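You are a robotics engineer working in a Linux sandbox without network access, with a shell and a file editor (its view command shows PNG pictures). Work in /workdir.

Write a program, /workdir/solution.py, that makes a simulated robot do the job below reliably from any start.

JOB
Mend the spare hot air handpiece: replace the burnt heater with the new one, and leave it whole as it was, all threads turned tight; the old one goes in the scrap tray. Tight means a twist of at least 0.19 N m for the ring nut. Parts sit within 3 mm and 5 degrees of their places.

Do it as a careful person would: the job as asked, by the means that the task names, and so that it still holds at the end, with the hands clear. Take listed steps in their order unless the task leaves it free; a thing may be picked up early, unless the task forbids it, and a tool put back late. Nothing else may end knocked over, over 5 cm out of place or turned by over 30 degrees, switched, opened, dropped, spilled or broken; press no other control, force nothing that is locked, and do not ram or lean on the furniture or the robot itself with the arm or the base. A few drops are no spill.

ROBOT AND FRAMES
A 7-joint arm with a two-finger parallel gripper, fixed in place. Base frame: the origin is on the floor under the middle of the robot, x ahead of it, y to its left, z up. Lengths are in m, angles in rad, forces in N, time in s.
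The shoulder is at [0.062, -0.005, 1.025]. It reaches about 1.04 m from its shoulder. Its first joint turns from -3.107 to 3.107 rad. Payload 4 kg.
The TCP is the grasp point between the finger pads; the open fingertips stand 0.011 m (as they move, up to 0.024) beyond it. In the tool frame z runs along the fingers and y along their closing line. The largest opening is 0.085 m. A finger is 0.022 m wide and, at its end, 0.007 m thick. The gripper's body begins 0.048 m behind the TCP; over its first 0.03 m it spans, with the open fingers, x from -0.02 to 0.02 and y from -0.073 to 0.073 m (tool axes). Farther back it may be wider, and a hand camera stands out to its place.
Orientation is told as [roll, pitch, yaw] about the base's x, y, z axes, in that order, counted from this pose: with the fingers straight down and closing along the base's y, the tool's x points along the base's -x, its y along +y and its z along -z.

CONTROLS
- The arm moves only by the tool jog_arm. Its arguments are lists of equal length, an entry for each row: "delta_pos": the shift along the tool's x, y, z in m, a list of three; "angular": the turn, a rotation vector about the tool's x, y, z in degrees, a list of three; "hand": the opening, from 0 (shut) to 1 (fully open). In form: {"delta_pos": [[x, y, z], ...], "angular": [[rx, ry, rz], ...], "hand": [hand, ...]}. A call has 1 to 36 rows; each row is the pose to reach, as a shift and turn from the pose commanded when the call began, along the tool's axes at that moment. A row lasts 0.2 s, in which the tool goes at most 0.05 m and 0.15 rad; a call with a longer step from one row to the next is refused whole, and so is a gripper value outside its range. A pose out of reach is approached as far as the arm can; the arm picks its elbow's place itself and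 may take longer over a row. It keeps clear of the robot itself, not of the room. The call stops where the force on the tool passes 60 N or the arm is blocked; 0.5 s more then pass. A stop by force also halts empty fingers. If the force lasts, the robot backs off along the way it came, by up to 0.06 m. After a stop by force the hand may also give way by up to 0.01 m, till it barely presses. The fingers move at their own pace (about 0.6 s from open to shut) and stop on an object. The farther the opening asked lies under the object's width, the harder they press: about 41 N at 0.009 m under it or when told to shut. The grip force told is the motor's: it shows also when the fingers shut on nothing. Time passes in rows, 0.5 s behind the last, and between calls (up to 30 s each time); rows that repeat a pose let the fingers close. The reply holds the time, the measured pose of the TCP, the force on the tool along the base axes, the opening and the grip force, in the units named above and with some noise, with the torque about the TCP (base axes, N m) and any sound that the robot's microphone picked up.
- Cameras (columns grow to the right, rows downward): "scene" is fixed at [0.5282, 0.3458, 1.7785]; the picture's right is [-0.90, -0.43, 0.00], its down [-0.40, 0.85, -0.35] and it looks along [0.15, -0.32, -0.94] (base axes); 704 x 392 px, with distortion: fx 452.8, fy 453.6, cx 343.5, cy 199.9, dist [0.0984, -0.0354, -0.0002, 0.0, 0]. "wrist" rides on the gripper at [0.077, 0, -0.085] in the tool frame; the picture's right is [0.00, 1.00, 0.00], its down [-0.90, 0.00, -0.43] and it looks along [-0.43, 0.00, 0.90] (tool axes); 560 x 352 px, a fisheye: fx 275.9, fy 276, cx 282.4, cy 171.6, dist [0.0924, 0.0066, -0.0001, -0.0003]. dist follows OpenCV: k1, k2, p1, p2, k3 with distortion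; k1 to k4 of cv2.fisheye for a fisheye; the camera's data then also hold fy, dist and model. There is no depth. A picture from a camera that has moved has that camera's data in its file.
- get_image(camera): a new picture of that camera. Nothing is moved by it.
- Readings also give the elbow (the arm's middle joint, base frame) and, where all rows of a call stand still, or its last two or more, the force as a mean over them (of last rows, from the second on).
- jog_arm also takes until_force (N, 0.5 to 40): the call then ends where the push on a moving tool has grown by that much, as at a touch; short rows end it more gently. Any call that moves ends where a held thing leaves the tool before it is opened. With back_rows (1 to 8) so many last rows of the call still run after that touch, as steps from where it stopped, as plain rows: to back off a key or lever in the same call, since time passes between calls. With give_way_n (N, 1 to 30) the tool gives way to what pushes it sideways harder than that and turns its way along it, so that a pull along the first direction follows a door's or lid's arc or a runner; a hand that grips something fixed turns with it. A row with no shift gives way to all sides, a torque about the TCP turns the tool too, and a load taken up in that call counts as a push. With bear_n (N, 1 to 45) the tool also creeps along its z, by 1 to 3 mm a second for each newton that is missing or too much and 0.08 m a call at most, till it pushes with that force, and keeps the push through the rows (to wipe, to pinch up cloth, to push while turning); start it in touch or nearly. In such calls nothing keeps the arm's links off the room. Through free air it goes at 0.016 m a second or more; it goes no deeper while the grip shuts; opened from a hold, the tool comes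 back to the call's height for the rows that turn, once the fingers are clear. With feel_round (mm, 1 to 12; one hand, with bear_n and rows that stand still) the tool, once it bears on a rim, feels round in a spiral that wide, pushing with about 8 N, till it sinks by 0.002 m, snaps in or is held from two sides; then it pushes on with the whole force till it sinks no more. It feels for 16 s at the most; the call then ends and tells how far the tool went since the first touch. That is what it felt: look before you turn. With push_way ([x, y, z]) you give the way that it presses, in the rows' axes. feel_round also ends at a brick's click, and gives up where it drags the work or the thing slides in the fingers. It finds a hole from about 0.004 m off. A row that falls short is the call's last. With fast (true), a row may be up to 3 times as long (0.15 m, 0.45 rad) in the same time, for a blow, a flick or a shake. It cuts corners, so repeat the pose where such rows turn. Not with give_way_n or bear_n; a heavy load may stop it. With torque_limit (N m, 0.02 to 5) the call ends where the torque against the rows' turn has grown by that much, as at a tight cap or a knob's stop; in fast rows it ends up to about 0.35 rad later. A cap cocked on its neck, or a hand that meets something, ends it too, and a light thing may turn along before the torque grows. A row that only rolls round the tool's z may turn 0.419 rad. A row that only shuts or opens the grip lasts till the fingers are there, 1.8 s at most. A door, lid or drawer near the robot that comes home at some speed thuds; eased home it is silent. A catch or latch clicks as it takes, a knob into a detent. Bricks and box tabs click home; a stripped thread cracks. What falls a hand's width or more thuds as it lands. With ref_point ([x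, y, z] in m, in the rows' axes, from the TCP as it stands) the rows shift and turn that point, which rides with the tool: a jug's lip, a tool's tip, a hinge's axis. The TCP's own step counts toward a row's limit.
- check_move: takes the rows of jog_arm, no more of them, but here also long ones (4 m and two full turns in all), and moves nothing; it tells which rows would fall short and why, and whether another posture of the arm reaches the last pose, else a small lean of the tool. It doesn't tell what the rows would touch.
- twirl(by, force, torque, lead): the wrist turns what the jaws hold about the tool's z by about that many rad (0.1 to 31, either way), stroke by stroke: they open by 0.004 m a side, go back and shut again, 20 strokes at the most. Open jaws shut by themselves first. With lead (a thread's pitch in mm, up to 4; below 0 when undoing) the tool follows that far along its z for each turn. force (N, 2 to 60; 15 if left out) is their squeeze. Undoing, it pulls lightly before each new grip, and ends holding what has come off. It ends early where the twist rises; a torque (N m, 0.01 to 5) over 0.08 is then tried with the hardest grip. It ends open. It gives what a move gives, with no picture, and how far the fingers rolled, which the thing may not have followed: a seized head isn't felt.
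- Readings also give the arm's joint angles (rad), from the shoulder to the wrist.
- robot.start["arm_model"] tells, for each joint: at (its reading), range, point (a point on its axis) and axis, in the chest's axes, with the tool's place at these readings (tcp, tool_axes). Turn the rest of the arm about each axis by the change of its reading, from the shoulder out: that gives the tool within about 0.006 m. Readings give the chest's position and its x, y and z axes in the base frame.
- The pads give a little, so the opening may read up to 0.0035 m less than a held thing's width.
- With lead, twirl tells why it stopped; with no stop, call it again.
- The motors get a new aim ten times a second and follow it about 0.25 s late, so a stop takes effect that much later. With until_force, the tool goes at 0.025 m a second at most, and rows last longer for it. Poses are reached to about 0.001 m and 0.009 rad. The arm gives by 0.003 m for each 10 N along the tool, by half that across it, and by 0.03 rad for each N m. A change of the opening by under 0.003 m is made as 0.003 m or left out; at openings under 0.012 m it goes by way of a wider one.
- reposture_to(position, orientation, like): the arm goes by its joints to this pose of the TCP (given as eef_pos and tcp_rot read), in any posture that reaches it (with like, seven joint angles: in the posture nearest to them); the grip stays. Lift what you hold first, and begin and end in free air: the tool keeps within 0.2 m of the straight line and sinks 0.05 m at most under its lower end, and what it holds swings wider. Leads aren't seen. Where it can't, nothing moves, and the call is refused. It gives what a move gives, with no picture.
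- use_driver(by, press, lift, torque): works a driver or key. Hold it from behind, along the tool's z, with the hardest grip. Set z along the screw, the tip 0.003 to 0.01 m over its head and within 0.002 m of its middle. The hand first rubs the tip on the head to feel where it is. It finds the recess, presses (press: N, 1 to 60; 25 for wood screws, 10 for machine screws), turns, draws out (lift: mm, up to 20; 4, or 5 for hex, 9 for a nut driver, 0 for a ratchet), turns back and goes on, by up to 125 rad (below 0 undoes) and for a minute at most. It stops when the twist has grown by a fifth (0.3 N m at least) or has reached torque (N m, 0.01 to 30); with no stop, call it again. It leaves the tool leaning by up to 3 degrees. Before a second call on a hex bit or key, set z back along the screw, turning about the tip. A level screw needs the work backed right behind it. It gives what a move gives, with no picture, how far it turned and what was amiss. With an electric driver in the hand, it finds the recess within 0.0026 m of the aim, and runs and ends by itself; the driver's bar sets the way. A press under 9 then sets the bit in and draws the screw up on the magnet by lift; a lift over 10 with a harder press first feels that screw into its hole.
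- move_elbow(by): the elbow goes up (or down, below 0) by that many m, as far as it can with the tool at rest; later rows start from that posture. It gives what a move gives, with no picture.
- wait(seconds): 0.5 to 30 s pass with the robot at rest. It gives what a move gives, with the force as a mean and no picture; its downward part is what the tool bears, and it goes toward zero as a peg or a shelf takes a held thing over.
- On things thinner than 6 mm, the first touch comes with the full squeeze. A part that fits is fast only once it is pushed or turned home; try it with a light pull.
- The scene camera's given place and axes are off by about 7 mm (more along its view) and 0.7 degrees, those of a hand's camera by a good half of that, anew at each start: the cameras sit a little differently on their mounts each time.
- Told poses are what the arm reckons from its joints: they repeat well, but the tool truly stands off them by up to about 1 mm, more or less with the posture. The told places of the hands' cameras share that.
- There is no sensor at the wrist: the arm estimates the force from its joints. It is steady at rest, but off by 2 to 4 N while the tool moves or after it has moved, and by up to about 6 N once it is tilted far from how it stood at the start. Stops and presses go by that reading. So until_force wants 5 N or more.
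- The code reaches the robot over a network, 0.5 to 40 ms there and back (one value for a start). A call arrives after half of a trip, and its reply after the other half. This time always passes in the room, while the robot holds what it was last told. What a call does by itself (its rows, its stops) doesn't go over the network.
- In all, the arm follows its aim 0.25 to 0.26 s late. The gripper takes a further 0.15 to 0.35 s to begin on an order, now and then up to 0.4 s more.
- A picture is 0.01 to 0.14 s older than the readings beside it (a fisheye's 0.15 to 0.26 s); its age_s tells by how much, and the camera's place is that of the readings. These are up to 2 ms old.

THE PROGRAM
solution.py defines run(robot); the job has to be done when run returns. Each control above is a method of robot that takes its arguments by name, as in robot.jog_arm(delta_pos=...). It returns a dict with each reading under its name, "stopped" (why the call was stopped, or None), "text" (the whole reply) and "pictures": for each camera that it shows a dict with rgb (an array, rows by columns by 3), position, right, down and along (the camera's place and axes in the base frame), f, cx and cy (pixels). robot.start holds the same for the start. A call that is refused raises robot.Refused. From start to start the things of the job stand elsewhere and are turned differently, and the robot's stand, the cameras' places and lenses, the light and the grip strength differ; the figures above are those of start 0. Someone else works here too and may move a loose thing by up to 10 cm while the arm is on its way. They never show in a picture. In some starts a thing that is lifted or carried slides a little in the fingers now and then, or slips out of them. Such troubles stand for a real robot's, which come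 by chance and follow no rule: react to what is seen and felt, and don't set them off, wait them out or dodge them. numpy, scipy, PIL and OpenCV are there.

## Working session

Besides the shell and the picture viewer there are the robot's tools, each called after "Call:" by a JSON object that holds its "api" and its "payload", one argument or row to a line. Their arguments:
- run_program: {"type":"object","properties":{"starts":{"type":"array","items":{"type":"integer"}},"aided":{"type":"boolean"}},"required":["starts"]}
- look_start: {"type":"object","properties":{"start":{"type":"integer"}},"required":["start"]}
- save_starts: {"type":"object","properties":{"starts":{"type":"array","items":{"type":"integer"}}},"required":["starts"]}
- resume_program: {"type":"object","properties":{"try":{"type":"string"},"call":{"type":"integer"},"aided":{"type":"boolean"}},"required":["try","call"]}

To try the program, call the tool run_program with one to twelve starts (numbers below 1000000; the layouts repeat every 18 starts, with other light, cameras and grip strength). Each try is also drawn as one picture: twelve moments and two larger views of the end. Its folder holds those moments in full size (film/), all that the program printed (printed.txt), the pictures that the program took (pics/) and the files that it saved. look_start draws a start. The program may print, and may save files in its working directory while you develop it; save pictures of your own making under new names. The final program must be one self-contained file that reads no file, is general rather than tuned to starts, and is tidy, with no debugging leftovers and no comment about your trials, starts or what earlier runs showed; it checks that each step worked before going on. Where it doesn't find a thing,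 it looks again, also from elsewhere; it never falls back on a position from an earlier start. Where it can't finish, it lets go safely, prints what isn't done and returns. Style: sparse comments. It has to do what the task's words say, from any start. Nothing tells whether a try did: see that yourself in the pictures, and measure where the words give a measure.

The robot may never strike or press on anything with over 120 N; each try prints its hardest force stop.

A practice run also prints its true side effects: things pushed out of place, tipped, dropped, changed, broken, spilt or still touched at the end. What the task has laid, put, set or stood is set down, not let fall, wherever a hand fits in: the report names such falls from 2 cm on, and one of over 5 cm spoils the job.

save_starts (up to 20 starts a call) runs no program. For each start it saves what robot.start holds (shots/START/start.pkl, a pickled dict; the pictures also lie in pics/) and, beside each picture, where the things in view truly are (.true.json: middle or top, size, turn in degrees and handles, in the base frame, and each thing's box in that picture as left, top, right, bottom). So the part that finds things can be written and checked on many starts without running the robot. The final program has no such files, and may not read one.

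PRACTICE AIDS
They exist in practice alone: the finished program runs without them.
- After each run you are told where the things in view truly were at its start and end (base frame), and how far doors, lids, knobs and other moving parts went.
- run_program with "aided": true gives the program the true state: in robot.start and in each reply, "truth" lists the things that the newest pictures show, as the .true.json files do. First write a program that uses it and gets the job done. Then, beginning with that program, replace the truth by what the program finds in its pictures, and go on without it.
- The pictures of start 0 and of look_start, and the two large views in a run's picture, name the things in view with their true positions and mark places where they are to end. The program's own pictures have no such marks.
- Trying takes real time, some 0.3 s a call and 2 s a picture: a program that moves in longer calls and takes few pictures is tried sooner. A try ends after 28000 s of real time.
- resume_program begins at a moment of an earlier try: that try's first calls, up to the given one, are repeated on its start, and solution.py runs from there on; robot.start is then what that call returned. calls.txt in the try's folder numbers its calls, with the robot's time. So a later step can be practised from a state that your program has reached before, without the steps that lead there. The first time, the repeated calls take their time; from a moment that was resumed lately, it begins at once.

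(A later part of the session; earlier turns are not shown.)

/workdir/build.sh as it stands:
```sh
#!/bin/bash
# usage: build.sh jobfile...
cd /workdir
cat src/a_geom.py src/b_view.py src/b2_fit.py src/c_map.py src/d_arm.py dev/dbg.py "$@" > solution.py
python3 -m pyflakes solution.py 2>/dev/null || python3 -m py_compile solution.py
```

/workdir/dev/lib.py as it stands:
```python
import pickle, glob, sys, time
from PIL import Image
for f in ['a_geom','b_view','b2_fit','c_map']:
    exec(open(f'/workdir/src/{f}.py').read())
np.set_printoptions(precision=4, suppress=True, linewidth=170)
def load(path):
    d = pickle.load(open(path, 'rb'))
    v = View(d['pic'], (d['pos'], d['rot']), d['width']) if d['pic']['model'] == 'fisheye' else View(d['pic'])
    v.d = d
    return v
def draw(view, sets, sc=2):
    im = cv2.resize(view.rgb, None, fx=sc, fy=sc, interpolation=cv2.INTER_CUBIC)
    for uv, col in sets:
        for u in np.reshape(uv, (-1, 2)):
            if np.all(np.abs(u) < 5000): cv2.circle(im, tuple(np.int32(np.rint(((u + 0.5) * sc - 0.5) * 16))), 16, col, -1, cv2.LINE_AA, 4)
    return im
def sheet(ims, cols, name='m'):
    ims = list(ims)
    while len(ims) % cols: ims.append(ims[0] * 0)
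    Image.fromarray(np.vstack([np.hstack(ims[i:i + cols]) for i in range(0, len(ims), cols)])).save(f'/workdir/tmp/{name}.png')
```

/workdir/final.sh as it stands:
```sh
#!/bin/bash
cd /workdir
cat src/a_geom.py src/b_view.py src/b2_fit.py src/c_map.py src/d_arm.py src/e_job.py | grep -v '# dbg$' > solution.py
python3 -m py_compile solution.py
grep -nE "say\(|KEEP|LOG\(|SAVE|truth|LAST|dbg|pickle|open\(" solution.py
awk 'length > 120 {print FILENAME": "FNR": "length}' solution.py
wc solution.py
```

```bash
cd /workdir && sed -n 1,400p src/e_job.py
```

```text
# ---------------------------------------------------------------- the job

class Hold:
    """A part in the fingers: its foot, and the way up along it, in the tool's axes."""

    def __init__(self, part, foot, axis, width=0.0, doubt=0.0005):
        self.part, self.foot, self.axis, self.width, self.doubt = part, foot, axis, width, doubt

    @classmethod
    def planned(cls, part):
        axis = np.array([np.sin(part.tilt), 0, -np.cos(part.tilt)])
        return cls(part, part.reach * UP - part.grip * axis, axis)

    tilt = property(lambda self: np.arctan2(self.axis[0], -self.axis[2]))

    def upright(self, foot, azimuth):
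        """The tool's pose when the part stands on `foot`."""
        R = side(azimuth, self.tilt)
        return foot - R @ self.foot, R

    def points(self):
        part = self.part
        return cylinder(self.foot, self.axis, part.radius, -0.01 if part is BARREL else 0, part.length, 5)


class Hunt:
    """What is known of where a held part must be lowered to meet its opening. A part slides in the fingers mostly
    towards the hand or away from it."""

    def __init__(self, middle, azimuth, doubt):
        self.middle, self.axes = middle, np.array([heading(azimuth), heading(azimuth + np.pi / 2)])
        self.spots = np.stack(np.mgrid[-80:81, -30:31], axis=-1) * 1e-4
        kinds = (0.6, (doubt, 0.0004)), (0.35, (3.5 * doubt, 0.0004)), (0.05, (0.002, 0.001))
        self.chance = sum(share / np.prod(spread) * np.exp(-0.5 * np.sum((self.spots / spread) ** 2, axis=-1))
                          for share, spread in kinds)

    def likeliest(self):
        best = ndimage.gaussian_filter(self.chance, 3.5).argmax()
        return self.middle + self.spots.reshape(-1, 2)[best] @ self.axes

    def within(self, foot, radius):
        distance = np.linalg.norm(self.spots - self.axes @ (foot - self.middle), axis=-1)
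        return special.expit((radius - distance) / 0.00017)

    def passed(self, foot, play):
        self.chance *= 0.002 + self.within(foot, play + 0.0007)

    def missed(self, foot, play):
        self.chance = ndimage.gaussian_filter(self.chance * (1 - 0.9 * self.within(foot, play)), 1)


def persist(attempt, times=3):
    """Try something again when a part slips from the fingers."""
    for _ in range(times - 1):
        try:
            return attempt()
        except Slipped as slip:
            print(f'Trying again: {slip}.')
            say('SLIPPED', slip)  # dbg
    return attempt()


def stand_off(pose, by=0.07):
    p, R = pose
    return p - by * unit(level(R[:, 2], 0)), R


def way_up(pose, flip):
    poses = [pose]
    while poses[-1][0][2] < 1.08 and leeway([raised(poses[-1], 0.03)], flip) > -0.03:
        poses.append(raised(poses[-1], 0.03))
    return poses


class Job:
    def __init__(self, robot):
        self.arm = Arm(robot)
        self.parked = {}
        self.twist = 0.0

    # ------------------------------------------------------------ getting about

    def clearance(self, poses):
        hold = self.arm.hold
        return self.bench.clearance(poses, self.arm.opening, load=hold and hold.points())

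    def route(self, start, goal, flip):
        """The lowest way up, across and down that is clear and within reach."""
        (p0, R0), (p1, R1) = start, goal
        for z in np.arange(min(p0[2], p1[2]), 1.2, 0.02):
            a, b = (level(p0, max(z, p0[2])), R0), (level(p1, max(z, p1[2])), R1)
            if self.clearance([a] + between(a, b, 0.015)) > 0.01:
                path = [pose for leg in ((start, a), (a, b), (b, goal)) for pose in between(*leg)]
                if leeway(path, flip) > -0.05:
                    return path
        return None

    def travel(self, p, R, flip):
        """Go to a pose; `flip` is the sign of the sixth joint there. If need be the way leads up and by the joints."""
        arm = self.arm
        for lean in (0, 0.12, 0.25, 0.4, 0.6):
            path = self.route(arm.pose, (p, R), flip) if arm.flip == flip else None
            if path:
                return arm.follow(path)
            out, back = way_up(arm.pose, arm.flip), way_up((p, R), flip)[::-1]
            first, last = joints(*out[-1], arm.flip), joints(*back[0], flip)
            if first is None or last is None:
                break
            leave, arrive = first - lean * np.eye(7)[1], last - lean * np.eye(7)[1]
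            near, far = (leave, leave) if arm.flip == flip else [
                np.array([(first[0] + last[0]) / 2, 0.1, 0, 1.72, -np.pi / 2, 0.45 * sign, (first[6] + last[6]) / 2])
                for sign in (arm.flip, flip)]
            before, after = by_joints(first, leave, near), by_joints(far, arrive, last)
            if self.clearance(before + after) > min(0.03, self.clearance([out[-1], back[0]]) - 0.003):
                arm.follow(out + before)
                if arm.flip == flip or arm.swing(far):
                    return arm.follow(between(arm.pose, after[0]) + after[1:] + back[1:])
        raise Failure('the arm finds no way to where it has to go')

    # ------------------------------------------------------------ looking round

    def view_from(self, target, azimuth, tilt, distance, flip):
        self.travel(*looking_at(target, azimuth, tilt, distance), flip)
        return self.arm.look()

    def search(self, name, find, near):
        """Look from above at the bench about `near`, from one side after the other, till `find` sees the thing."""
        for target in (near, (near + self.middle) / 2, 0.75 * near + 0.25 * level(SHOULDER, near[2])):
            for turned, tilt, distance in ((180, 15, 0.36), (125, 5, 0.38), (235, 5, 0.38)):
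                pose = looking_at(target, bearing(target - SHOULDER) + rad(turned), rad(tilt), distance, rad(8))
                if leeway([pose], 1) > 0.05 and self.clearance([pose]) > 0.03:
                    self.travel(*pose, 1)
                    found = find(self.arm.look())
                    say('search', name, found)  # dbg
                    if found is not None:
                        return found
        raise Unseen(f'the {name} is not to be seen')

    def search_standing(self, part, near):
        return self.search(part.name, lambda view: find_standing(view, part, near, 0.2), near)

    def first_look(self):
        """A picture of the scene, and the place of the handpiece's foot plate in it."""
        arm, grid = self.arm, Grid([0.5, 0], 0.75, 0.005)
        scene = View(arm.reply['pictures']['scene'])
        found = find_plate([scene], grid)
        for azimuth in (0.0, -0.8, 0.8):
            if found is None and arm.swing(np.array([azimuth, 0, 0, 1.4, 0, 1.3, 0])):
                scene = arm.look('scene')
                found = find_plate([scene], grid) or find_plate([arm.look()], grid)
        if found is None:
            raise Unseen('the handpiece is not to be seen')
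        return scene, found[0]

    def survey(self):
        arm = self.arm
        scene, middle = self.first_look()
        az = bearing(middle - SHOULDER)
        out, left = heading(az), heading(az + np.pi / 2)
        self.bench = Bench(middle)
        overview = middle + 0.07 * left + 0.02 * out, az + np.pi, rad(25), 0.43
        for q in (joints(*looking_at(*overview), 1), np.array([az, 0.2, 0, 1.4, 0, 1.3, 0])):
            if q is not None and arm.swing(q):
                break
        views = [self.view_from(*overview, 1),
                 self.view_from(middle - 0.03 * left - 0.09 * out, az + rad(130), rad(5), 0.42, 1)]
        grid = Grid(middle, 0.15, 0.002)
        closer, angle = find_plate(views, grid) or find_plate([scene], grid)
        self.map(scene, middle, views, closer)
        stations = (0.84, 125, 65, 0.26), (0.86, 105, 70, 0.19), (0.86, 150, 70, 0.19)
        for more in (0, 12):
            views[2:] = [self.view_from(level(closer, z), az + rad(turned + more), rad(tilt), distance, -1)
                         for z, turned, tilt, distance in stations]
            self.middle, self.angle, arm.mount, agreement = fit_handpiece(views, closer, angle + rad([0, 90]), 0.1)
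            say('handpiece', self.middle, arm.mount, agreement, truth('nut', 'new heater', 'tray'))  # dbg
            if agreement > 0.55:
                break
        else:
            raise Failure('the handpiece does not look as expected')
        self.views = [view.remount(arm.mount) for view in views]
        self.map(scene, middle, views, self.middle)
        self.work = bearing(self.middle - SHOULDER) + rad(125)
        self.heater = self.heater_in(views[:2] + [scene], self.middle, 0.45)
        self.tray = find_tray(views[:2] + [scene], Grid(self.middle, 0.45, 0.004))
        say('heater', self.heater, 'tray', self.tray)  # dbg

    def map(self, scene, plate, views, middle):
        scene.p = scene.told[0] + middle - plate
        self.bench = Bench(middle)
        for view in views + [scene]:
            view.cover(cylinder(middle, UP, 0.03 if view is scene else 0.022, 0.02, 0.23))
            self.bench.add(view)
        self.bench.update()
        self.bench.post('clamp', middle, 0.062, 0.78)
        self.bench.post('handpiece', middle, 0.024, 0.975)

    def heater_in(self, views, near, within):
        """The new heater as the first of these views shows it that does, or None."""
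        grid, bench = Grid(near, within, 0.002 if within > 0.15 else 0.001), self.bench
        allowed = ((bench.height < BENCH + 0.04) & (bench.from_edge > 0))[bench.grid.index(grid.xy)]
        return next(filter(None, (find_heater(view, grid, allowed) for view in views)), None)

    def stump(self, top):
        """Note how high the handpiece now stands."""
        self.bench.post('handpiece', self.middle, 0.024, top)

    def mark(self, part, foot):
        self.bench.post(part.name, foot, part.radius + 0.002, BENCH + part.length)

    # ------------------------------------------------------------ the ring nut

    def at_nut(self, azimuth, z):
        R = side(azimuth, rad(65))
        return level(self.middle, z) - 0.004 * R[:, 2], R

    def nut_arc(self):
        """The azimuths between which the hand can go round the nut."""
        def fits(azimuth):
            pose = self.at_nut(azimuth, NUT_Z)
            return leeway([pose, stand_off(pose)], -1) > 0.06 and self.bench.clearance([pose], 0.06, False) > 0

        self.stump(BENCH)
        low = high = self.work
        for _ in range(20):
            if high - low < rad(89) and fits(high + rad(5)):
                high += rad(5)
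            if high - low < rad(89) and fits(low - rad(5)):
                low -= rad(5)
        self.stump(0.975)
        if high - low < rad(29):
            raise Failure('the hand has no room to turn the ring nut')
        return low, high

    def round_nut(self, end, z):
        """Rows that take the hand round the nut from where it is, to the azimuth `end` and the height `z`."""
        arm = self.arm
        way, start = wrap(bearing(-arm.R[:, 2]) - end), (arm.p + 0.004 * arm.R[:, 2])[2]
        n = int(abs(way) / 0.145) + 1
        return [self.at_nut(end + way * (1 - k / n), start + (z - start) * k / n) for k in range(1, n + 1)]

    def reach_nut(self, azimuth, z, squeeze):
        arm, pose = self.arm, self.at_nut(azimuth, z)
        arm.fingers(0.066)
        self.travel(*stand_off(pose), -1)
        arm.move(*pose, step=0.02)
        arm.fingers(squeeze)
        self.check_nut()

    def regrip_nut(self, azimuth, z, squeeze):
        arm = self.arm
        rows = [arm.pose] + self.round_nut(azimuth, z)
        arm.follow(rows + rows[-1:] * 2, [0.056] * (len(rows) + 1) + [squeeze])
        self.check_nut()

    def check_nut(self):
        if abs(self.arm.width - NUT_WIDTH) > 0.004:
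            raise Failure('the fingers did not close on the ring nut')

    def leave_nut(self, z):
        arm = self.arm
        arm.fingers(0.066)
        arm.follow(self.round_nut(self.work, z))
        arm.move(*stand_off(arm.pose), step=0.02)

    def undo_nut(self):
        arm = self.arm
        low, high = self.arc = self.nut_arc()
        say('arc', np.degrees(low - self.work) + 125, np.degrees(high - self.work) + 125)  # dbg
        self.reach_nut(low, NUT_Z, 0.0)
        self.undone, grips = 0.0, []
        while self.undone < 12 * np.pi:
            self.undone += high - low
            self.nut_top = NUT_Z + min(PITCH * self.undone / (2 * np.pi), 0.007)
            grips.append((arm.pos, arm.rot))
            arm.follow(self.round_nut(high, self.nut_top))
            grips.append((arm.pos, arm.rot))
            if len(grips) in (2, 6, 14):
                self.centre_on(grips[-8:])
            if self.undone > 5.6 * np.pi:
                before = arm.pos[2]
                arm.shift(0.005 * UP)
                risen = arm.pos[2] - before
                arm.shift(-0.005 * UP)
                say('undone', self.undone / 2 / np.pi, 'risen', risen, arm.reply['grip_force'])  # dbg
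                if risen > 0.003:
                    self.centre_on(grips[-16:])
                    arm.mount = fit_handpiece(self.views, self.middle, [self.angle], 0.00003)[2]
                    say('mount', arm.mount)  # dbg
                    return self.leave_nut(self.nut_top)
            self.regrip_nut(low, self.nut_top, 0.0)
        raise Failure('the ring nut does not come off')

    def centre_on(self, grips):
        """Closed fingers draw the hand's middle plane onto the axis, so the axis is where these planes meet."""
        across = np.array([R[:2, 1] for _, R in grips])
        offsets = [R[:, 1] @ (p - level(self.middle, p[2])) for p, R in grips]
        shift = np.linalg.solve(across.T @ across + 0.05 * np.eye(2), across.T @ offsets)
        self.middle = self.middle + level(shift, 0)
        say('centre', self.middle, shift * 1000)  # dbg

    def do_up_nut(self):
        arm = self.arm
        low, high = self.arc
        self.reach_nut(high, self.nut_top, 0.0)
        # With a moderate grip the pads slip long before the thread can strip.
        squeeze = 0.0 if arm.reply['grip_force'] < 30 else NUT_WIDTH - 0.004
        done, held, loose, z = 0.0, 0, [], self.nut_top
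        for stroke in range(int((self.undone + 3 * np.pi) / (high - low)) + 6):
            if stroke in (3, 4):
                loose.append(self.nut_twist(high, z))
            elif stroke > 4 and done > self.undone - np.pi:
                self.twist = self.nut_twist(high, z) - np.mean(loose)
                say('twist', self.twist, arm.reply['grip_force'])  # dbg
                held += self.twist > 0.28
                if held == 2:
                    return self.leave_nut(z)
                if 0.15 < self.twist < 0.35 and squeeze > NUT_WIDTH - 0.0065:
                    squeeze -= 0.001
            z = max(self.nut_top - PITCH * (done + high - low) / (2 * np.pi), NUT_Z)
            z -= 0.002 if done < np.pi else 0.0005
            arm.rows(self.round_nut(low, z), torque_limit=0.55)
            done += wrap(high - bearing(-arm.R[:, 2]))
            say('done', done / 2 / np.pi, arm.reply['stopped'] and 'stopped', arm.reply['moment'][2], np.degrees(rotvec(arm.rot @ arm.R.T)[2]), arm.reply['grip_force'], arm.pos[2])  # dbg
            self.regrip_nut(high, z, squeeze)
        raise Failure('the ring nut does not come tight')

    def nut_twist(self, azimuth, z):
        """The mean twist over one rib of the nut, told by the moment and by how far the arm gives."""
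        arm = self.arm
        felt = []
        for degrees in range(3, 31, 3):
            arm.follow([self.at_nut(azimuth - rad(degrees), z)] * 2)
            felt.append((arm.reply['moment'][2], rotvec(arm.rot @ arm.R.T)[2] / 0.03))
        say('holds', np.array(felt).T.round(2).tolist())  # dbg
        return np.mean(felt)

    # ------------------------------------------------------------ upright parts

    def close_on(self, part, foot, axis, doubt=0.0005):
        """Shut the fingers on a part; they draw it into their middle plane. Tells whether they have it."""
        arm = self.arm
        arm.fingers(min(part.width + 0.005, arm.opening), part.squeeze, part.squeeze)
        if abs(arm.width - part.width + 0.0006) > 0.002:
            arm.fingers(part.width + 0.012)
            return False
        flat = np.array([1, 0, 1])
        arm.hold = Hold(part, arm.rot.T @ (foot - arm.pos) * flat, unit(arm.rot.T @ axis * flat), arm.width, doubt)
        return True

    def take(self, part, foot, azimuth, doubt=0.0005):
        """Take hold of a standing part from the side."""
        arm, pose = self.arm, Hold.planned(part).upright(foot, azimuth)
        arm.fingers(0.06)
        self.travel(*stand_off(pose), -1)
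        arm.settle(*pose)
        if not self.close_on(part, foot, UP, doubt):
            arm.move(*stand_off(pose), step=0.02)
            raise Slipped(f'the fingers did not close on the {part.name}')
        arm.look()  # dbg

    def lift_clear(self, line):
        """Lift the held part until its foot is clear of the handpiece."""
        arm = self.arm
        top = arm.hold.part.rims[0][0]
        if arm.plumb(line, arm.foot[2] + 0.012, 0.003) or arm.plumb(line, top + 0.024, 0.008):
            raise Failure(f'the {arm.hold.part.name} is stuck')
        self.stump(top)

    def draw_off(self, part):
        def attempt():
            self.take(part, level(self.middle, part.seat), self.work)
            self.lift_clear(self.middle)
            self.arm.look()  # dbg

        persist(attempt)

    def open_up(self):
        self.undo_nut()
        KEEP(self, 'nut')  # dbg
        for part in (BARREL, SLEEVE):
            self.draw_off(part)
            self.park()

    def stance(self, part, spot):
        """An azimuth from which the hand can get at the part standing on `spot`, or None."""
        for turned in (125, 115, 135, 105, 145, 95, 155, 85, 165, 75):
            azimuth = bearing(spot - SHOULDER) + rad(turned)
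            pose = Hold.planned(part).upright(spot, azimuth)
            poses = [pose, stand_off(pose, 0.035), stand_off(pose)]
            if leeway(poses, -1) > 0.12 and self.bench.clearance(poses, 0.06) > 0.002:
                return azimuth
        return None

    def free_places(self, need):
        """Places with `need` of room round them, out of the way of the work; the best first."""
        bench, way = self.bench, heading(self.work)
        room = bench.room()
        places = []
```

```bash
cd /workdir && sed -n 401,790p src/e_job.py
```

```text
        for xy in self.middle[:2] + np.mgrid[-0.3:0.301:0.02, -0.3:0.301:0.02].reshape(2, -1).T:
            spot, cell = level(xy, BENCH), bench.grid.index(xy)
            offset = spot - self.middle
            from_hand = np.linalg.norm(offset - way * np.clip(offset @ way, 0, 0.45))
            from_heater = apart(spot, self.heater.middle) if self.heater else 1.0
            if room[cell] > need and bench.from_edge[cell] > 0.05:
                places.append((min(room[cell], 0.07) + min(bench.from_edge[cell], 0.11) + 0.6 * min(from_heater, 0.2)
                               - 0.45 * np.linalg.norm(offset) - (min(from_hand, from_heater) < 0.115), spot))
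        return [spot for _, spot in sorted(places, key=lambda place: -place[0])]

    def let_go(self):
        arm = self.arm
        width, arm.hold = arm.hold.part.width, None
        arm.fingers(width + 0.006, 0.06)
        arm.move(*stand_off(arm.pose), step=0.02)

    def park(self):
        """Stand the held part on the bench."""
        arm, part = self.arm, self.arm.hold.part
        for spot in self.free_places(0.04):
            azimuth = self.stance(part, spot)
            if azimuth is not None and self.route(arm.pose, arm.hold.upright(spot + 0.025 * UP, azimuth), -1):
                break
        else:
            raise Failure(f'there is no free place for the {part.name}')
        say('park', spot, np.degrees(azimuth - bearing(spot - SHOULDER)))  # dbg
        self.travel(*arm.hold.upright(spot + 0.025 * UP, azimuth), -1)
        arm.look()  # dbg
        arm.lower(spot, BENCH - 0.01)
        say('stands', arm.foot, arm.reply['force'])  # dbg
        foot = level(arm.foot, BENCH)
        self.let_go()
        self.parked[part] = (foot, azimuth)
        self.mark(part, foot)
        if find_standing(arm.look(), part, foot, 0.03) is None:
            self.mark(part, self.search_standing(part, foot))
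        say('parked', foot, find_standing.score, truth(part.name))  # dbg

    def fetch(self, part):
        """Take a parked part up again, wherever it stands by now."""
        arm = self.arm
        (foot, azimuth), doubt = self.parked[part], 0.0005
        arm.fingers(0.06)
        for rise in (0.13, 0, 0, 0):
            self.travel(*raised(stand_off(Hold.planned(part).upright(foot, azimuth), 0.07 + rise / 2), rise), -1)
            seen = find_standing(arm.look(), part, foot, 0.14)
            say('fetch', part.name, rise, seen is not None and (seen - foot) * 1000, find_standing.score, truth(part.name))  # dbg
            if seen is None:
                try:
                    seen = self.search_standing(part, foot)
                except Unseen as unseen:
                    print(f'Feeling for it where it was put: {unseen}.')
                    break
            elif apart(seen, foot) < (0.015 if rise else 0.006):
                if rise:
                    continue
                off = (seen - foot) @ heading(azimuth)
                if abs(off) > 0.0022 or doubt > 0.0005:
                    foot, doubt = foot + off * heading(azimuth), 0.0009
                break
            self.bench.post(part.name)
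            foot, azimuth, doubt = seen, self.stance(part, seen), 0.0015
            self.mark(part, foot)
            if azimuth is None:
                raise Failure(f'the hand cannot get at the {part.name}')
        self.take(part, foot, azimuth, doubt)
        arm.shift(0.02 * UP, 0.008)
        self.bench.post(part.name)

    def hover(self):
        """Bring the held part over the handpiece. Gives the search for its opening."""
        hold = self.arm.hold
        self.travel(*hold.upright(level(self.middle, hold.part.rims[0][0] + 0.028), self.work), -1)
        self.arm.look()  # dbg
        return Hunt(self.middle, self.work, hold.doubt)

    def land(self, hunt, z):
        """Lower the held part from the height `z` where the opening is likeliest. Gives where it comes to rest."""
        arm, hold, spot = self.arm, self.arm.hold, hunt.likeliest()
        arm.settle(level(spot, z), side(self.work, hold.tilt), hold.foot)
        foot = arm.lower(spot, hold.part.seat - 0.006)
        say('hop', (hunt.axes @ (spot - self.middle) * 1000).round(2), foot is not None and np.r_[hunt.axes @ (foot - self.middle), foot[2]] * 1000, arm.heater_fast)  # dbg
        return foot

    def slide_on(self):
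        """Lower the held sleeve or barrel to its seat, lifting it a little and trying again wherever it lands on
        a rim. Tells whether it got home."""
        arm, part = self.arm, self.arm.hold.part
        hunt, rims, z = self.hover(), list(part.rims), part.rims[0][0] + 0.014
        for _ in range(14):
            foot = self.land(hunt, z)
            if foot is None:
                break
            while rims and foot[2] < rims[0][0] - 0.0045:
                hunt.passed(foot, rims.pop(0)[1])
            if not rims and foot[2] < part.seat + 0.006:
                arm.settle(level(hunt.likeliest(), foot[2] + 0.0007), side(self.work, arm.hold.tilt), arm.hold.foot)
                return True
            hunt.missed(foot, rims[0][1] if rims else 0.0005)
            z = foot[2] + 0.0025
            arm.shift(0.003 * UP)
        self.lift_clear(arm.foot)
        return False

    def put_back(self, part):
        """Tells whether the parked part went home with the heater still fast; else it is parked again."""
        persist(lambda: self.fetch(part))
        try:
            home = self.slide_on()
        except Slipped as slip:
            print(f'Feeling for it in the handpiece: {slip}.')
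            say('SLIPPED', slip)  # dbg
            self.take(part, level(self.middle, part.seat), self.work)
            home = True
        if home:
            self.let_go()
            self.stump(part.seat + part.length + 0.003)
            self.arm.look()  # dbg
            say('back', truth(part.name, 'guide', 'new heater'))  # dbg
            if self.arm.heater_fast:
                return True
            self.draw_off(part)
        self.park()
        return False

    def close_up(self):
        for _ in range(5):
            if not self.arm.heater_fast:
                self.fit_new_heater(in_socket=True)
            elif self.put_back(SLEEVE):
                KEEP(self, 'sleeve')  # dbg
                if self.put_back(BARREL) or (self.arm.heater_fast and self.put_back(BARREL)):
                    KEEP(self, 'barrel')  # dbg
                    return
                self.draw_off(SLEEVE)
                self.park()
        raise Failure('the sleeve and barrel do not go on' if self.arm.heater_fast else 'the heater does not snap in')

    def reassemble(self):
        arm, before = self.arm, self.views[2]
        for again in (False, True):
            if again:
                self.open_up()
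            self.close_up()
            self.do_up_nut()
            self.travel(*before.tool, -1)
            rise = nut_height(arm.look(), self.middle) - nut_height(before.remount(arm.mount), self.middle)
            say('end', rise, arm.heater_fast, truth(''))  # dbg
            if arm.heater_fast and rise < 0.0018:
                return
        raise Failure('the ring nut stands too high' if arm.heater_fast else 'the new heater has come loose')

    # ------------------------------------------------------------ heaters

    def lying_pose(self, middle, directions):
        """A pose that lays the held heater down with its middle there, as nearly level as may be."""
        hold = self.arm.hold
        for slope, roll in sorted(((s, r) for s in (0, 6, 12, 18) for r in (0, -8, 8)), key=lambda o: np.hypot(*o)):
            for angle in directions:
                axis = sloping(angle, RESTING + rad(slope))
                R = lying(axis, hold.tilt, rad(roll))
                pose = middle + 0.009 * UP - R @ (hold.foot + hold.axis * HEATER.length / 2), R
                poses = [raised(pose, by) for by in (0, 0.04, 0.08)]
                if leeway(poses, 1) > 0.06 and self.bench.clearance(poses, 0.03, False) > 0:
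                    return pose
        return None

    def lay(self, pose):
        arm = self.arm
        arm.move(*raised(pose, 0.016), step=0.015)
        arm.lower(arm.foot, arm.foot[2] - 0.026)
        say('laid', arm.pos - pose[0])  # dbg
        arm.hold = None
        arm.fingers(arm.width + 0.005, 0.03)
        arm.move(*raised(pose, 0.08), step=0.015)

    def scrap_old_heater(self):
        arm = self.arm
        KEEP(self, 'open')  # dbg
        self.draw_off(HEATER)
        near = self.middle
        for _ in range(4):
            near, angle = self.tray or self.search(
                'scrap tray', lambda view: find_tray([view], Grid(near, 0.25, 0.003)), near)
            inward = bearing(SHOULDER - near)
            directions = sorted(inward + rad(np.arange(-180, 180, 15)),
                                key=lambda a: abs(wrap(a - inward)) + 2 * abs(np.sin(a - angle)))
            pose = self.lying_pose(near + 0.004 * UP, directions)
            if pose is None:
                raise Failure('the hand cannot reach into the scrap tray')
            self.travel(*raised(pose, 0.08), 1)
            shown = tray_shows(arm.look(), near, angle)
            say('tray', near, shown, truth('tray'))  # dbg
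            self.tray = None
            if shown > 0.66:
                break
        else:
            raise Failure('the scrap tray does not stay in its place')
        self.lay(pose)
        self.bench.post('tray', near, 0.075, BENCH + 0.032)
        if find_scrap(arm.look(), near, angle) is None:
            self.search('burnt heater', lambda view: find_scrap(
                view, *(find_tray([view], Grid(near, 0.25, 0.003)) or (near, angle))), near)
        say('laid', truth('heater', 'tray'))  # dbg

    def heater_grip(self, heater, views=(), spoilt=()):
        """The best pose and opening for taking the lying heater, and where along it."""
        tip, grid = heater.middle - heater.axis * HEATER.length / 2, Grid(heater.middle, 0.08, 0.001)
        bare = np.max([grid.plan(view, 'bench', BENCH) for view in views] or [np.ones((grid.n, grid.n))], axis=0)
        options = []
        for opening, tilt, roll, along in product((0.027, 0.0205), range(65, 121, 5), range(-20, 21, 5),
                                                  (0.027, 0.035, 0.041, 0.047, 0.053, 0.059, 0.065)):
            R = lying(heater.axis, rad(tilt), rad(roll))
            p = tip + along * heater.axis - 0.012 * R[:, 2]
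            fingers = tool_points(opening)[0]
            p = p + R[:, 2] * max(0, BENCH + 0.001 - p[2] - (fingers @ R[2]).min()) / R[2, 2]
            beside = fingers[abs(fingers[:, 1]) > 0.0115] @ R.T + p
            in_way = 1 - bare[grid.index(beside[beside[:, 2] < BENCH + 0.03])]
            cost = (abs(tilt - 85) + 2 * abs(roll) + 600 * abs(along - 0.041) + 15 * (opening < 0.025)
                    + 60 * (tilt > 95 or along < 0.034) + 60 * np.sum(in_way ** 2) + 200 * (along in spoilt))
            options.append((cost, (p, R), opening, along))
        for _, (p, R), opening, along in sorted(options, key=lambda option: option[0]):
            poses = [(p - back * R[:, 2], R) for back in (0, 0.03, 0.06)]
            if leeway(poses, 1) > 0 and self.bench.clearance(poses, opening, False) > 0:
                say('grip', _, opening, along)  # dbg
                return (p, R), opening, along
        raise Failure('the hand cannot get at the new heater')

    def study_heater(self):
        """Find the new heater and look at it closely from two places. Gives these views."""
        arm, near = self.arm, self.heater.middle if self.heater else self.middle
        for _ in range(4):
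            heater = self.heater or self.search('new heater', lambda view: self.heater_in([view], near, 0.3), near)
            near, ((p, R), _, _) = heater.middle, self.heater_grip(heater)
            away = np.sign((p - self.middle) @ R[:, 1])
            arm.fingers(0.06)
            views, aside = [], [(x, y * away) for y in (0.05, -0.05, 0.03, -0.03) for x in (-0.02, 0)]
            for offsets in ([(-0.02, 0), (0, 0)], aside):
                poses = [(p + R @ [x, y, -back], R) for x, y in offsets for back in (0.07, 0.06, 0.09, 0.12)]
                pose = next((pose for pose in poses if leeway([pose], 1) > 0 and self.clearance([pose]) > 0.005), None)
                if pose:
                    self.travel(*pose, 1)
                    views.append(arm.look())
            self.heater = self.heater_in(views[::-1], near, 0.14)
            say('study', self.heater, truth('new heater'))  # dbg
            if self.heater and apart(self.heater.middle, near) < 0.02 and self.heater.axis @ heater.axis > 0.9:
                flat, free = [fit_heater(views, *self.heater[:2], lies, (9, 6, 4, 2)) for lies in (True, False)]
                say('fits', flat, free)  # dbg
                leans = free.middle[2] > flat.middle[2] + 0.005 and free.agreement > flat.agreement + 0.1
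                self.heater = free if leans and len(views) > 1 else flat
                if self.heater.agreement > 0.4:
                    return views
        raise Failure('the new heater cannot be made out')

    def pick_heater(self):
        """Take up the new heater. Tells whether it is held well enough to go into its socket."""
        arm, spoilt = self.arm, []
        for _ in range(5):
            views = self.study_heater()
            (p, R), opening, along = self.heater_grip(self.heater, views, spoilt)
            middle, axis, _ = self.heater
            self.travel(p - 0.05 * R[:, 2], R, 1)
            arm.fingers(opening)
            arm.settle(p - 0.032 * R[:, 2], R)
            arm.touch(arm.p + 0.032 * R[:, 2], 7)
            say('at heater', (arm.pos - p) * 1000, arm.reply['force'])  # dbg
            if arm.pos[2] < p[2] + 0.003 and self.close_on(HEATER, middle - axis * HEATER.length / 2, axis, 0.001):
                arm.look()  # dbg
                arm.shift(-0.06 * R[:, 2], 0.012)
                arm.look()  # dbg
                hold = arm.hold
                from_foot = -hold.foot @ hold.axis
                depth = finger_tip(arm.width) - (hold.foot + from_foot * hold.axis)[2]
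                say('hold', from_foot, depth, np.degrees(hold.tilt))  # dbg
                return middle[2] < BENCH + 0.012 and hold.tilt < rad(97) and 0.032 < from_foot < 0.06 and depth > 0.004
            spoilt.append(along)
            arm.move(p - 0.06 * R[:, 2], R, 0.012)
        raise Failure('the fingers did not close on the new heater')

    def lay_aside(self):
        """Lay the held heater on a free place, turned so that it is easy to take."""
        arm = self.arm
        self.heater = None
        for spot in sorted(self.free_places(0.06)[:60], key=lambda spot: abs(apart(spot, SHOULDER) - 0.5)):
            pose = self.lying_pose(spot, bearing(spot - SHOULDER) + rad(np.array([125, 90, 160, -125, -90])))
            if pose:
                self.travel(*raised(pose, 0.06), 1)
                self.heater = Lying(spot + 0.009 * UP, pose[1] @ arm.hold.axis, 1.0)
                return self.lay(pose)
        raise Failure('there is no free place for the heater')

    def press_heater(self):
        """Tells whether the held heater snaps in when it is pressed down."""
        arm = self.arm
        for force in (24, 32):
            if not arm.heater_fast:
                arm.touch(arm.p - 0.02 * UP, force, 0.002)
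                say('pressed', (arm.foot - level(self.middle, HEATER.seat)) * 1000, arm.heater_fast)  # dbg
        return arm.heater_fast

    def plug_in(self):
        """Feel for the socket with the held heater, and press wherever its pin sinks below the rim."""
        arm, (rim, play) = self.arm, HEATER.rims[0]
        hunt, z, sunk, presses = self.hover(), rim + 0.014, rim - 0.0015, 0
        for _ in range(20):
            foot = self.land(hunt, z)
            if foot is None or presses == 3:
                break
            if arm.heater_fast or foot[2] < sunk:
                if self.press_heater():
                    return
                sunk, presses = foot[2] - 0.002, presses + 1
            sunk = max(sunk, foot[2] - 0.004)
            hunt.missed(foot, play)
            z = max(foot[2] + 0.0025, min(foot[2], rim) + 0.0095)
            arm.shift((z - arm.foot[2]) * UP, 0.008)

    def fit_new_heater(self, in_socket=False):
        arm = self.arm
        KEEP(self, 'scrapped')  # dbg
        for k in range(8):
            try:
                if in_socket and k == 0:
                    self.take(HEATER, level(self.middle, HEATER.seat), self.work)
                    self.press_heater()
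                elif self.pick_heater():
                    self.plug_in()
                else:
                    self.lay_aside()
                    continue
                self.heater = None
                if arm.heater_fast:
                    self.let_go()
                    KEEP(self, 'heater')  # dbg
                    return self.stump(HEATER.seat + HEATER.length)
                self.lift_clear(arm.foot)
                self.lay_aside()
            except Slipped as slip:
                print(f'Looking for it again: {slip}.')
                say('SLIPPED', slip)  # dbg
                self.heater = None
        raise Failure('the new heater does not go into its socket')

    def give_up(self):
        """Set down what the hand holds, and take the hand away."""
        arm = self.arm
        if arm.hold:
            try:
                if apart(arm.foot, self.middle) < 0.02 and arm.foot[2] < arm.hold.part.rims[0][0]:
                    self.let_go()
                elif arm.hold.part is HEATER:
                    self.lay_aside()
                else:
                    self.park()
            except Failure:
                if arm.hold:
                    arm.lower(arm.foot, BENCH - 0.01)
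        arm.hold = None
        arm.fingers(min(max(arm.width + 0.012, arm.opening), FULL_OPEN))
        if arm.pos[2] < 1.0:
            arm.touch(arm.p - 0.06 * arm.R[:, 2], 12)


def run(robot):
    job = Job(robot)
    steps = [('find the handpiece', job.survey),
             ('take it apart', job.open_up),
             ('put the burnt heater in the scrap tray', job.scrap_old_heater),
             ('fit the new heater', job.fit_new_heater),
             ('put the handpiece together and tighten the ring nut', job.reassemble)]
    try:
        while steps:
            steps[0][1]()
            steps.pop(0)
        print(f'Done: the heater is replaced, and the ring nut holds a twist of about {job.twist:.2f} N m.')
    except Exception as failure:
        print(f'Stopped: {failure}. Not done: {"; ".join(name for name, _ in steps)}.')
        import traceback; say('FAIL', traceback.format_exc()); job.arm.look(); job.arm.look('scene')  # dbg
        try:
            job.give_up()
        except Exception as failure:
            print(f'The hand could not be taken clear: {failure}.')
```

```bash
cd /workdir && cat dev/gain.py && sed -n 1,200p dev/mock.py
```

```text
exec(open('dev/lib.py').read())
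import json
from multiprocessing import Pool
cv2.setNumThreads(1)
import os
CAST = np.array(eval(os.environ.get('CAST', '1,1,1'))); BLUR = float(os.environ.get('BLUR', 0)); NOISE = float(os.environ.get('NOISE', 0))
def gload(path, g, mount):
    d = pickle.load(open(path, 'rb'))
    pic = dict(d['pic']); im = pic['rgb'].astype(float) * g * CAST
    if BLUR: im = cv2.GaussianBlur(im, (0, 0), BLUR)
    if NOISE: im = im + np.random.default_rng(1).normal(0, NOISE, im.shape)
    pic['rgb'] = np.uint8(np.clip(im + 0.5, 0, 255))
    v = View(pic, (d['pos'], d['rot']), d['width']); v.d = d
    if mount is not None: v.remount(mount)
    if d['hold']:
        _, foot, axis = d['hold']; v.cover(cylinder(foot, axis, 0.011, 0, 0.068, 5) @ d['rot'].T + d['pos'])
    return v
def one(arg):
    d, target, what = arg
    s = pickle.load(open(d + '/state_open.pk', 'rb')); mount = s['arm']['mount']; middle = s['job']['middle']
    fs = sorted(glob.glob(d + '/*.pkl'))
    G = []
    for f in fs[:14]:
        v = load(f); m = v.colour('bench') > 0.8
        if m.sum() > 3000: G.append(np.median(v.soft[m][:, 1]))
    g = target / np.median(G) if target else 1
    o = {}
    if 's' in what:
        views = [gload(f, g, None) for f in fs[:5]]
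        found = find_plate(views[:2], Grid(middle + [0.01, 0.005, 0], 0.15, 0.002))
        o['plate'] = found and apart(found[0], middle) * 1000
        if found:
            m, a, mt, ag = fit_handpiece(views, found[0], found[1] + rad([0, 90]), 0.1)
            o['hp'] = apart(m, middle) * 1000; o['hpag'] = ag
        views = [v.remount(mount) for v in views]
        b = Bench(middle)
        for v in views: b.add(v)
        b.update(); o['bare'] = (b.room() > 0.04)[np.linalg.norm(b.grid.xy - middle[:2], axis=-1) < 0.3].mean()
        t = find_tray(views[:2], Grid(middle, 0.45, 0.004)); o['tray'] = apart(t[0], s['job']['tray'][0]) * 1000 if t and s['job']['tray'] else -1
        grid = Grid(middle, 0.45, 0.002); allowed = np.linalg.norm(grid.xy - np.array(s['heater'][0][:2]), axis=-1) < 0.05 if s['heater'] else 1
        h = next(filter(None, (find_heater(v, grid, allowed) for v in views[:2])), None)
        o['heater0'] = apart(h.middle, s['heater'][0]) * 1000 if h and s['heater'] else -1
        end = gload(fs[-1], g, mount); o['rise'] = (nut_height(end, middle) - nut_height(views[2], middle)) * 1000
    if 'h' in what:
        vs = [gload(f, g, mount) for f in fs if 'study' in f][:2]
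        T = np.array(next(v.d['truth']['new heater']['centre'] for v in vs if 'new heater' in v.d['truth']))
        grid = Grid(T, 0.14, 0.001); allowed = np.linalg.norm(grid.xy - T[:2], axis=-1) < 0.05
        h = next(filter(None, (find_heater(v, grid, allowed) for v in vs[::-1])), None)
        if h:
            h = fit_heater(vs, *h[:2], True, (9, 6, 4, 2)); o['heater'] = apart(h.middle, T) * 1000; o['hag'] = h.agreement; o['hang'] = np.degrees(bearing(h.axis))
        else: o['heater'] = -1
        vs = [gload(f, g, mount) for f in fs if 'scrap_old' in f][-2:]
        if s['job']['tray']:
            o['shows'] = tray_shows(vs[0], *s['job']['tray']); o['scrap'] = float(find_scrap(vs[1], *s['job']['tray']) is not None)
    if 'f' in what:
        for k, f in enumerate([f for f in fs if 'fetch' in f][:4]):
            v = gload(f, g, mount); part = SLEEVE if k < 2 else BARREL
            name = 'mica sleeve' if k < 2 else 'steel barrel'
            if name not in v.d['truth'] or v.d['truth'][name]['centre'][2] > 0.8: continue
            T = level(v.d['truth'][name]['centre'], BENCH)
            if k >= 2 and apart(v.d['pos'], T) > 0.1 + 0.08 * (k == 2): continue
            at = find_standing(v, part, T + [0.002, 0.001, 0], 0.14); sc = find_standing.score
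            if at is None: at = T + 0.1
            o[f'{part.name}{k % 2}'] = sc; o[f'{part.name}{k % 2}e'] = apart(at, T) * 1000
            v.cover(cylinder(T, UP, part.radius + 0.003, 0, part.length))
            find_standing(v, part, T + [0.002, 0.001, 0], 0.2); o[f'{part.name}{k % 2}f'] = find_standing.score
    return d, o
if __name__ == '__main__':
    what, n = sys.argv[1], int(sys.argv[2])
    runs = (sorted(glob.glob('runs/038_*')) + sorted(glob.glob('runs/034_*')) + sorted(glob.glob('runs/033_*')))[:n]
    for target in map(float, sys.argv[3:]):
        with Pool(2) as p: res = p.map(one, [(d, target, what) for d in runs])
        print('== bench green', target)
        for k in dict.fromkeys(k for _, o in res for k in o):
            if k == 'hang': continue
            x = np.array([o[k] if o.get(k) is not None else -1 for _, o in res if k in o], float)
            print(f'  {k:9s} n {len(x)} min {x.min():.2f} p10 {np.percentile(x, 10):.2f} med {np.median(x):.2f} p90 {np.percentile(x, 90):.2f} max {x.max():.2f}  neg {np.sum(x == -1)}')
import warnings; warnings.simplefilter('ignore')
import sys, pickle, json, glob, os, traceback, time
os.environ['OMP_NUM_THREADS']='1'
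os.chdir('/workdir/tmp')
src=open('/workdir/solution.py').read()
def trial(args):
    n, seed = args
    G={}; exec(src, G); globals().update({k:v for k,v in G.items() if not k.startswith('__')})
    log=[]; G['out']=lambda *a: log.append(' '.join(map(str,a))); G['SAVE']=lambda *a: None
    rng=np.random.default_rng(seed)
    start=pickle.load(open(f'/workdir/shots/{n}/start.pkl','rb'))
    T={t['name']:t for t in json.load(open(glob.glob(f'/workdir/shots/{n}/**/*scene.true.json',recursive=True)[0]))['things']}
    class Robot:
        class Refused(Exception): pass
        def __init__(s):
            s.start=start; s.p=np.array(start['eef_pos']); s.R=Rotation.from_euler('xyz',start['tcp_rot']).as_matrix()@TOOL_DOWN
            s.part=None; s.flip=1; s.w=0.085; s.t=0; s.least=9; s.flips=0
        def reply(s,text=''):
            q=joints(s.p,s.R,s.flip)
            return dict(eef_pos=s.p.tolist(),tcp_rot=Rotation.from_matrix(s.R@TOOL_DOWN).as_euler('xyz').tolist(),grip_width=s.w,grip_force=27,stopped=None,text=text,clock=s.t,force=[0,0,0],moment=[0,0,0],pictures=start['pictures'],**{'joint angles':[0,0,0,0,0,s.flip,0] if q is None else q})
        def jog_arm(s,delta_pos,angular,hand,**k):
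            assert 1<=len(hand)<=36
            p0,R0=s.p,s.R
            for d,a,h in zip(delta_pos,angular,hand):
                p,R=p0+R0@d,R0@turn(rad(a))
                assert np.linalg.norm(p-s.p)<0.05 and np.linalg.norm(rotvec(R@s.R.T))<0.15,'step'
                s.least=min(s.least,leeway([(s.p,s.R),(p,R)],s.flip))
                s.p,s.R=p,R; s.t+=0.2
            s.t+=0.5
            f=[x.function for x in inspect.stack()[:7]]
            s.w=hand[-1]*0.085
            if any('nut' in x for x in f): s.w=max(s.w,0.042)
            elif s.w<0.018: s.w=s.part.width-0.0006
            return s.reply('heard: snap' if 'press_heater' in f else 'heard: pop' if 'lift_clear' in f and s.part is HEATER else '')
        def reposture_to(s,position,orientation,like):
            s.p=np.array(position); s.R=Rotation.from_euler('xyz',orientation).as_matrix()@TOOL_DOWN; s.flip=np.sign(like[5]); s.t+=2; s.flips+=1
            return s.reply()
        def wait(s,seconds): s.t+=1; return s.reply()
        def get_image(s,camera): return s.reply()
    r=Robot(); job=Job(r); arm=job.arm
    scene=View(start['pictures']['scene']); mid=level(next(T[k] for k in ('ring nut','steel barrel','air nozzle','heat guard') if k in T)['centre'],BENCH)
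    H=np.array(T['new heater']['centre']) if 'new heater' in T else mid+[0.1,0.1,0.009]
    tray=(level(T['scrap tray']['centre'],BENCH),rad(T['scrap tray']['yaw'])) if 'scrap tray' in T else (mid+[0.03,0.2,0],0.3)
    state={'h':Lying(level(H,0.749),sloping(rng.uniform(-np.pi,np.pi),RESTING),1.0)}
    fp=G['find_plate']; G['find_plate']=lambda v,g: fp([scene],g) if v[0].tool is None else (mid,0)
    G['fit_handpiece']=lambda *a:(mid,0,np.zeros(6),1); G['find_tray']=lambda *a: tray
    G['tray_shows']=lambda *a:1; G['nut_height']=lambda *a:0; G['KEEP']=lambda *a:0; G['find_standing']=lambda v,part,foot,w:(foot,1); G['fit_heater']=lambda *a: state['h']
    Job.heater_in=lambda s,*a: state['h']; tw=[]; LAST['tw']=0; Job.nut_twist=lambda *a: tw.append(1) or float(len(tw)>2); Job.centre_on=lambda *a: None
    add=Bench.add; Bench.add=lambda s,v: add(s,v) if v.tool is None else None
    hg=Job.heater_grip; Job.heater_grip=lambda s,h,views=(),spoilt=(): hg(s,h,(),spoilt)
    la=Job.lay_aside
    def lay_aside(s): la(s); state['h']=Lying(s.heater.middle,sloping(bearing(s.heater.axis),RESTING),1.0); log.append('RELAY')
    Job.lay_aside=lay_aside
    co=Job.close_on
    def close_on(s,part,*a): r.part=part; return co(s,part,*a)
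    Job.close_on=close_on
    def lower(s,line,z): s.move(s.p+(z+0.006-s.foot[2])*UP); return s.foot
    Arm.lower=lower
    t=time.time()
    try: job.survey(); job.open_up(); job.scrap_old_heater(); job.fit_new_heater(); job.reassemble(); res='ok'
    except Failure as e: res='FAIL '+str(e)+' in '+'>'.join(f.name for f in traceback.extract_tb(e.__traceback__))
    except Exception: res=traceback.format_exc()[-900:]
    h=state['h']
    return f'{n} {seed} {res} t {r.t:.0f} cpu {time.time()-t:.0f} least {r.least:.2f} flips {r.flips} relay {log.count("RELAY")} r {np.hypot(*H[:2]):.2f} '+' '.join(l[11:60] for l in log if '] grip' in l)[:150]
if __name__=='__main__':
    from multiprocessing import Pool
    with Pool(2,maxtasksperchild=1) as p:
        for x in p.imap(trial,[(n,n+int(sys.argv[1])) for n in (map(int,sys.argv[2:]) if sys.argv[2:] else range(18))]): print(x,flush=True)
```

```bash
cd /workdir && cat dev/lib.py | head -30; ./build.sh src/e_job.py; echo base; time python3 dev/gain.py shf 18 0; for c in 1.07,1,0.93 0.93,1,1.07; do echo CAST $c; CAST=$c python3 dev/gain.py shf 18 0; done; ./final.sh
```

```text
import pickle, glob, sys, time
from PIL import Image
for f in ['a_geom','b_view','b2_fit','c_map']:
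    exec(open(f'/workdir/src/{f}.py').read())
np.set_printoptions(precision=4, suppress=True, linewidth=170)
def load(path):
    d = pickle.load(open(path, 'rb'))
    v = View(d['pic'], (d['pos'], d['rot']), d['width']) if d['pic']['model'] == 'fisheye' else View(d['pic'])
    v.d = d
    return v
def draw(view, sets, sc=2):
    im = cv2.resize(view.rgb, None, fx=sc, fy=sc, interpolation=cv2.INTER_CUBIC)
    for uv, col in sets:
        for u in np.reshape(uv, (-1, 2)):
            if np.all(np.abs(u) < 5000): cv2.circle(im, tuple(np.int32(np.rint(((u + 0.5) * sc - 0.5) * 16))), 16, col, -1, cv2.LINE_AA, 4)
    return im
def sheet(ims, cols, name='m'):
    ims = list(ims)
    while len(ims) % cols: ims.append(ims[0] * 0)
    Image.fromarray(np.vstack([np.hstack(ims[i:i + cols]) for i in range(0, len(ims), cols)])).save(f'/workdir/tmp/{name}.png')
base
== bench green 0.0
  plate     n 18 min 1.00 p10 1.87 med 3.61 p90 5.59 max 9.22  neg 0
  hp        n 18 min 0.13 p10 0.38 med 0.74 p90 1.18 max 1.61  neg 0
  hpag      n 18 min 0.82 p10 0.86 med 0.88 p90 0.89 max 0.90  neg 0
  bare      n 18 min 0.34 p10 0.34 med 0.42 p90 0.48 max 0.54  neg 0
  tray      n 18 min 0.12 p10 0.43 med 4.22 p90 6.70 max 19.62  neg 0
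  heater0   n 18 min 0.05 p10 0.26 med 0.68 p90 1.21 max 1.73  neg 0
  rise      n 18 min -0.70 p10 -0.56 med -0.21 p90 0.24 max 0.43  neg 0
  heater    n 18 min 0.31 p10 0.52 med 1.04 p90 2.06 max 2.49  neg 0
  hag       n 18 min 0.45 p10 0.58 med 0.67 p90 0.80 max 0.83  neg 0
  shows     n 18 min 0.73 p10 0.84 med 0.87 p90 0.89 max 0.91  neg 0
  scrap     n 18 min 1.00 p10 1.00 med 1.00 p90 1.00 max 1.00  neg 0
  sleeve0   n 18 min 0.88 p10 0.92 med 0.94 p90 0.96 max 0.97  neg 0
  sleeve0e  n 18 min 0.66 p10 0.79 med 1.24 p90 1.61 max 1.79  neg 0
  sleeve0f  n 18 min 0.12 p10 0.15 med 0.21 p90 0.33 max 0.34  neg 0
  sleeve1   n 18 min 0.94 p10 0.97 med 0.99 p90 1.00 max 1.00  neg 0
  sleeve1e  n 18 min 0.35 p10 0.45 med 0.73 p90 1.33 max 1.41  neg 0
  sleeve1f  n 18 min 0.12 p10 0.12 med 0.16 p90 0.20 max 0.22  neg 0
  barrel0   n 17 min 0.74 p10 0.82 med 0.85 p90 0.88 max 0.89  neg 0
  barrel0e  n 17 min 0.86 p10 1.04 med 1.91 p90 2.51 max 2.82  neg 0
  barrel0f  n 17 min 0.00 p10 0.00 med 0.00 p90 0.00 max 0.03  neg 0
  barrel1   n 17 min 0.80 p10 0.84 med 0.88 p90 0.90 max 0.91  neg 0
  barrel1e  n 17 min 0.22 p10 0.27 med 0.85 p90 1.44 max 1.75  neg 0
  barrel1f  n 17 min 0.00 p10 0.00 med 0.00 p90 0.00 max 0.09  neg 0
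CAST 1.07,1,0.93
== bench green 0.0
  plate     n 18 min 1.00 p10 1.87 med 3.61 p90 5.59 max 9.22  neg 0
  hp        n 18 min 0.11 p10 0.40 med 0.75 p90 1.22 max 1.65  neg 0
  hpag      n 18 min 0.81 p10 0.86 med 0.88 p90 0.90 max 0.90  neg 0
  bare      n 18 min 0.34 p10 0.34 med 0.42 p90 0.48 max 0.54  neg 0
  tray      n 18 min 0.12 p10 0.43 med 3.91 p90 6.70 max 19.62  neg 0
  heater0   n 18 min 0.04 p10 0.27 med 0.69 p90 1.28 max 1.73  neg 0
  rise      n 18 min -0.70 p10 -0.56 med -0.21 p90 0.25 max 0.40  neg 0
  heater    n 18 min 0.27 p10 0.49 med 1.04 p90 2.05 max 2.49  neg 0
  hag       n 18 min 0.47 p10 0.59 med 0.69 p90 0.81 max 0.82  neg 0
  shows     n 18 min 0.73 p10 0.83 med 0.87 p90 0.89 max 0.91  neg 0
  scrap     n 18 min 1.00 p10 1.00 med 1.00 p90 1.00 max 1.00  neg 0
  sleeve0   n 18 min 0.83 p10 0.91 med 0.94 p90 0.96 max 0.97  neg 0
  sleeve0e  n 18 min 0.61 p10 0.78 med 1.25 p90 1.63 max 1.88  neg 0
  sleeve0f  n 18 min 0.11 p10 0.13 med 0.20 p90 0.29 max 0.34  neg 0
  sleeve1   n 18 min 0.91 p10 0.92 med 0.99 p90 0.99 max 1.00  neg 0
  sleeve1e  n 18 min 0.36 p10 0.38 med 0.72 p90 1.28 max 1.38  neg 0
  sleeve1f  n 18 min 0.09 p10 0.11 med 0.16 p90 0.20 max 0.20  neg 0
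  barrel0   n 17 min 0.75 p10 0.82 med 0.85 p90 0.88 max 0.89  neg 0
  barrel0e  n 17 min 0.78 p10 1.01 med 1.88 p90 2.48 max 2.76  neg 0
  barrel0f  n 17 min 0.00 p10 0.00 med 0.00 p90 0.00 max 0.03  neg 0
  barrel1   n 17 min 0.81 p10 0.85 med 0.88 p90 0.90 max 0.92  neg 0
  barrel1e  n 17 min 0.22 p10 0.26 med 0.87 p90 1.32 max 1.75  neg 0
  barrel1f  n 17 min 0.00 p10 0.00 med 0.00 p90 0.00 max 0.07  neg 0
CAST 0.93,1,1.07
== bench green 0.0
  plate     n 18 min 1.00 p10 1.87 med 3.61 p90 5.59 max 9.22  neg 0
  hp        n 18 min 0.14 p10 0.35 med 0.79 p90 1.18 max 1.57  neg 0
  hpag      n 18 min 0.82 p10 0.84 med 0.87 p90 0.88 max 0.88  neg 0
  bare      n 18 min 0.34 p10 0.34 med 0.42 p90 0.48 max 0.54  neg 0
  tray      n 18 min 0.12 p10 0.43 med 4.22 p90 6.70 max 19.62  neg 0
  heater0   n 18 min 0.26 p10 0.36 med 0.59 p90 1.30 max 1.78  neg 0
  rise      n 18 min -0.71 p10 -0.54 med -0.22 p90 0.24 max 0.44  neg 0
  heater    n 18 min 0.30 p10 0.53 med 1.01 p90 2.05 max 2.49  neg 0
  hag       n 18 min 0.42 p10 0.58 med 0.70 p90 0.82 max 0.83  neg 0
  shows     n 18 min 0.73 p10 0.83 med 0.87 p90 0.89 max 0.91  neg 0
  scrap     n 18 min 1.00 p10 1.00 med 1.00 p90 1.00 max 1.00  neg 0
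  sleeve0   n 18 min 0.86 p10 0.92 med 0.94 p90 0.96 max 0.97  neg 0
  sleeve0e  n 18 min 0.76 p10 0.79 med 1.17 p90 1.60 max 1.75  neg 0
  sleeve0f  n 18 min 0.12 p10 0.15 med 0.21 p90 0.35 max 0.38  neg 0
  sleeve1   n 18 min 0.96 p10 0.97 med 0.99 p90 1.00 max 1.00  neg 0
  sleeve1e  n 18 min 0.35 p10 0.39 med 0.72 p90 1.32 max 1.45  neg 0
  sleeve1f  n 18 min 0.12 p10 0.13 med 0.16 p90 0.21 max 0.21  neg 0
  barrel0   n 17 min 0.73 p10 0.81 med 0.84 p90 0.88 max 0.89  neg 0
  barrel0e  n 17 min 0.92 p10 1.17 med 1.95 p90 2.60 max 2.96  neg 0
  barrel0f  n 17 min 0.00 p10 0.00 med 0.00 p90 0.00 max 0.03  neg 0
  barrel1   n 17 min 0.80 p10 0.83 med 0.88 p90 0.89 max 0.91  neg 0
  barrel1e  n 17 min 0.23 p10 0.29 med 0.86 p90 1.50 max 1.85  neg 0
  barrel1f  n 17 min 0.00 p10 0.00 med 0.00 p90 0.00 max 0.07  neg 0
 1499  8458 69517 solution.py
real	0m47.898s
user	1m30.251s
sys	0m2.620s
```

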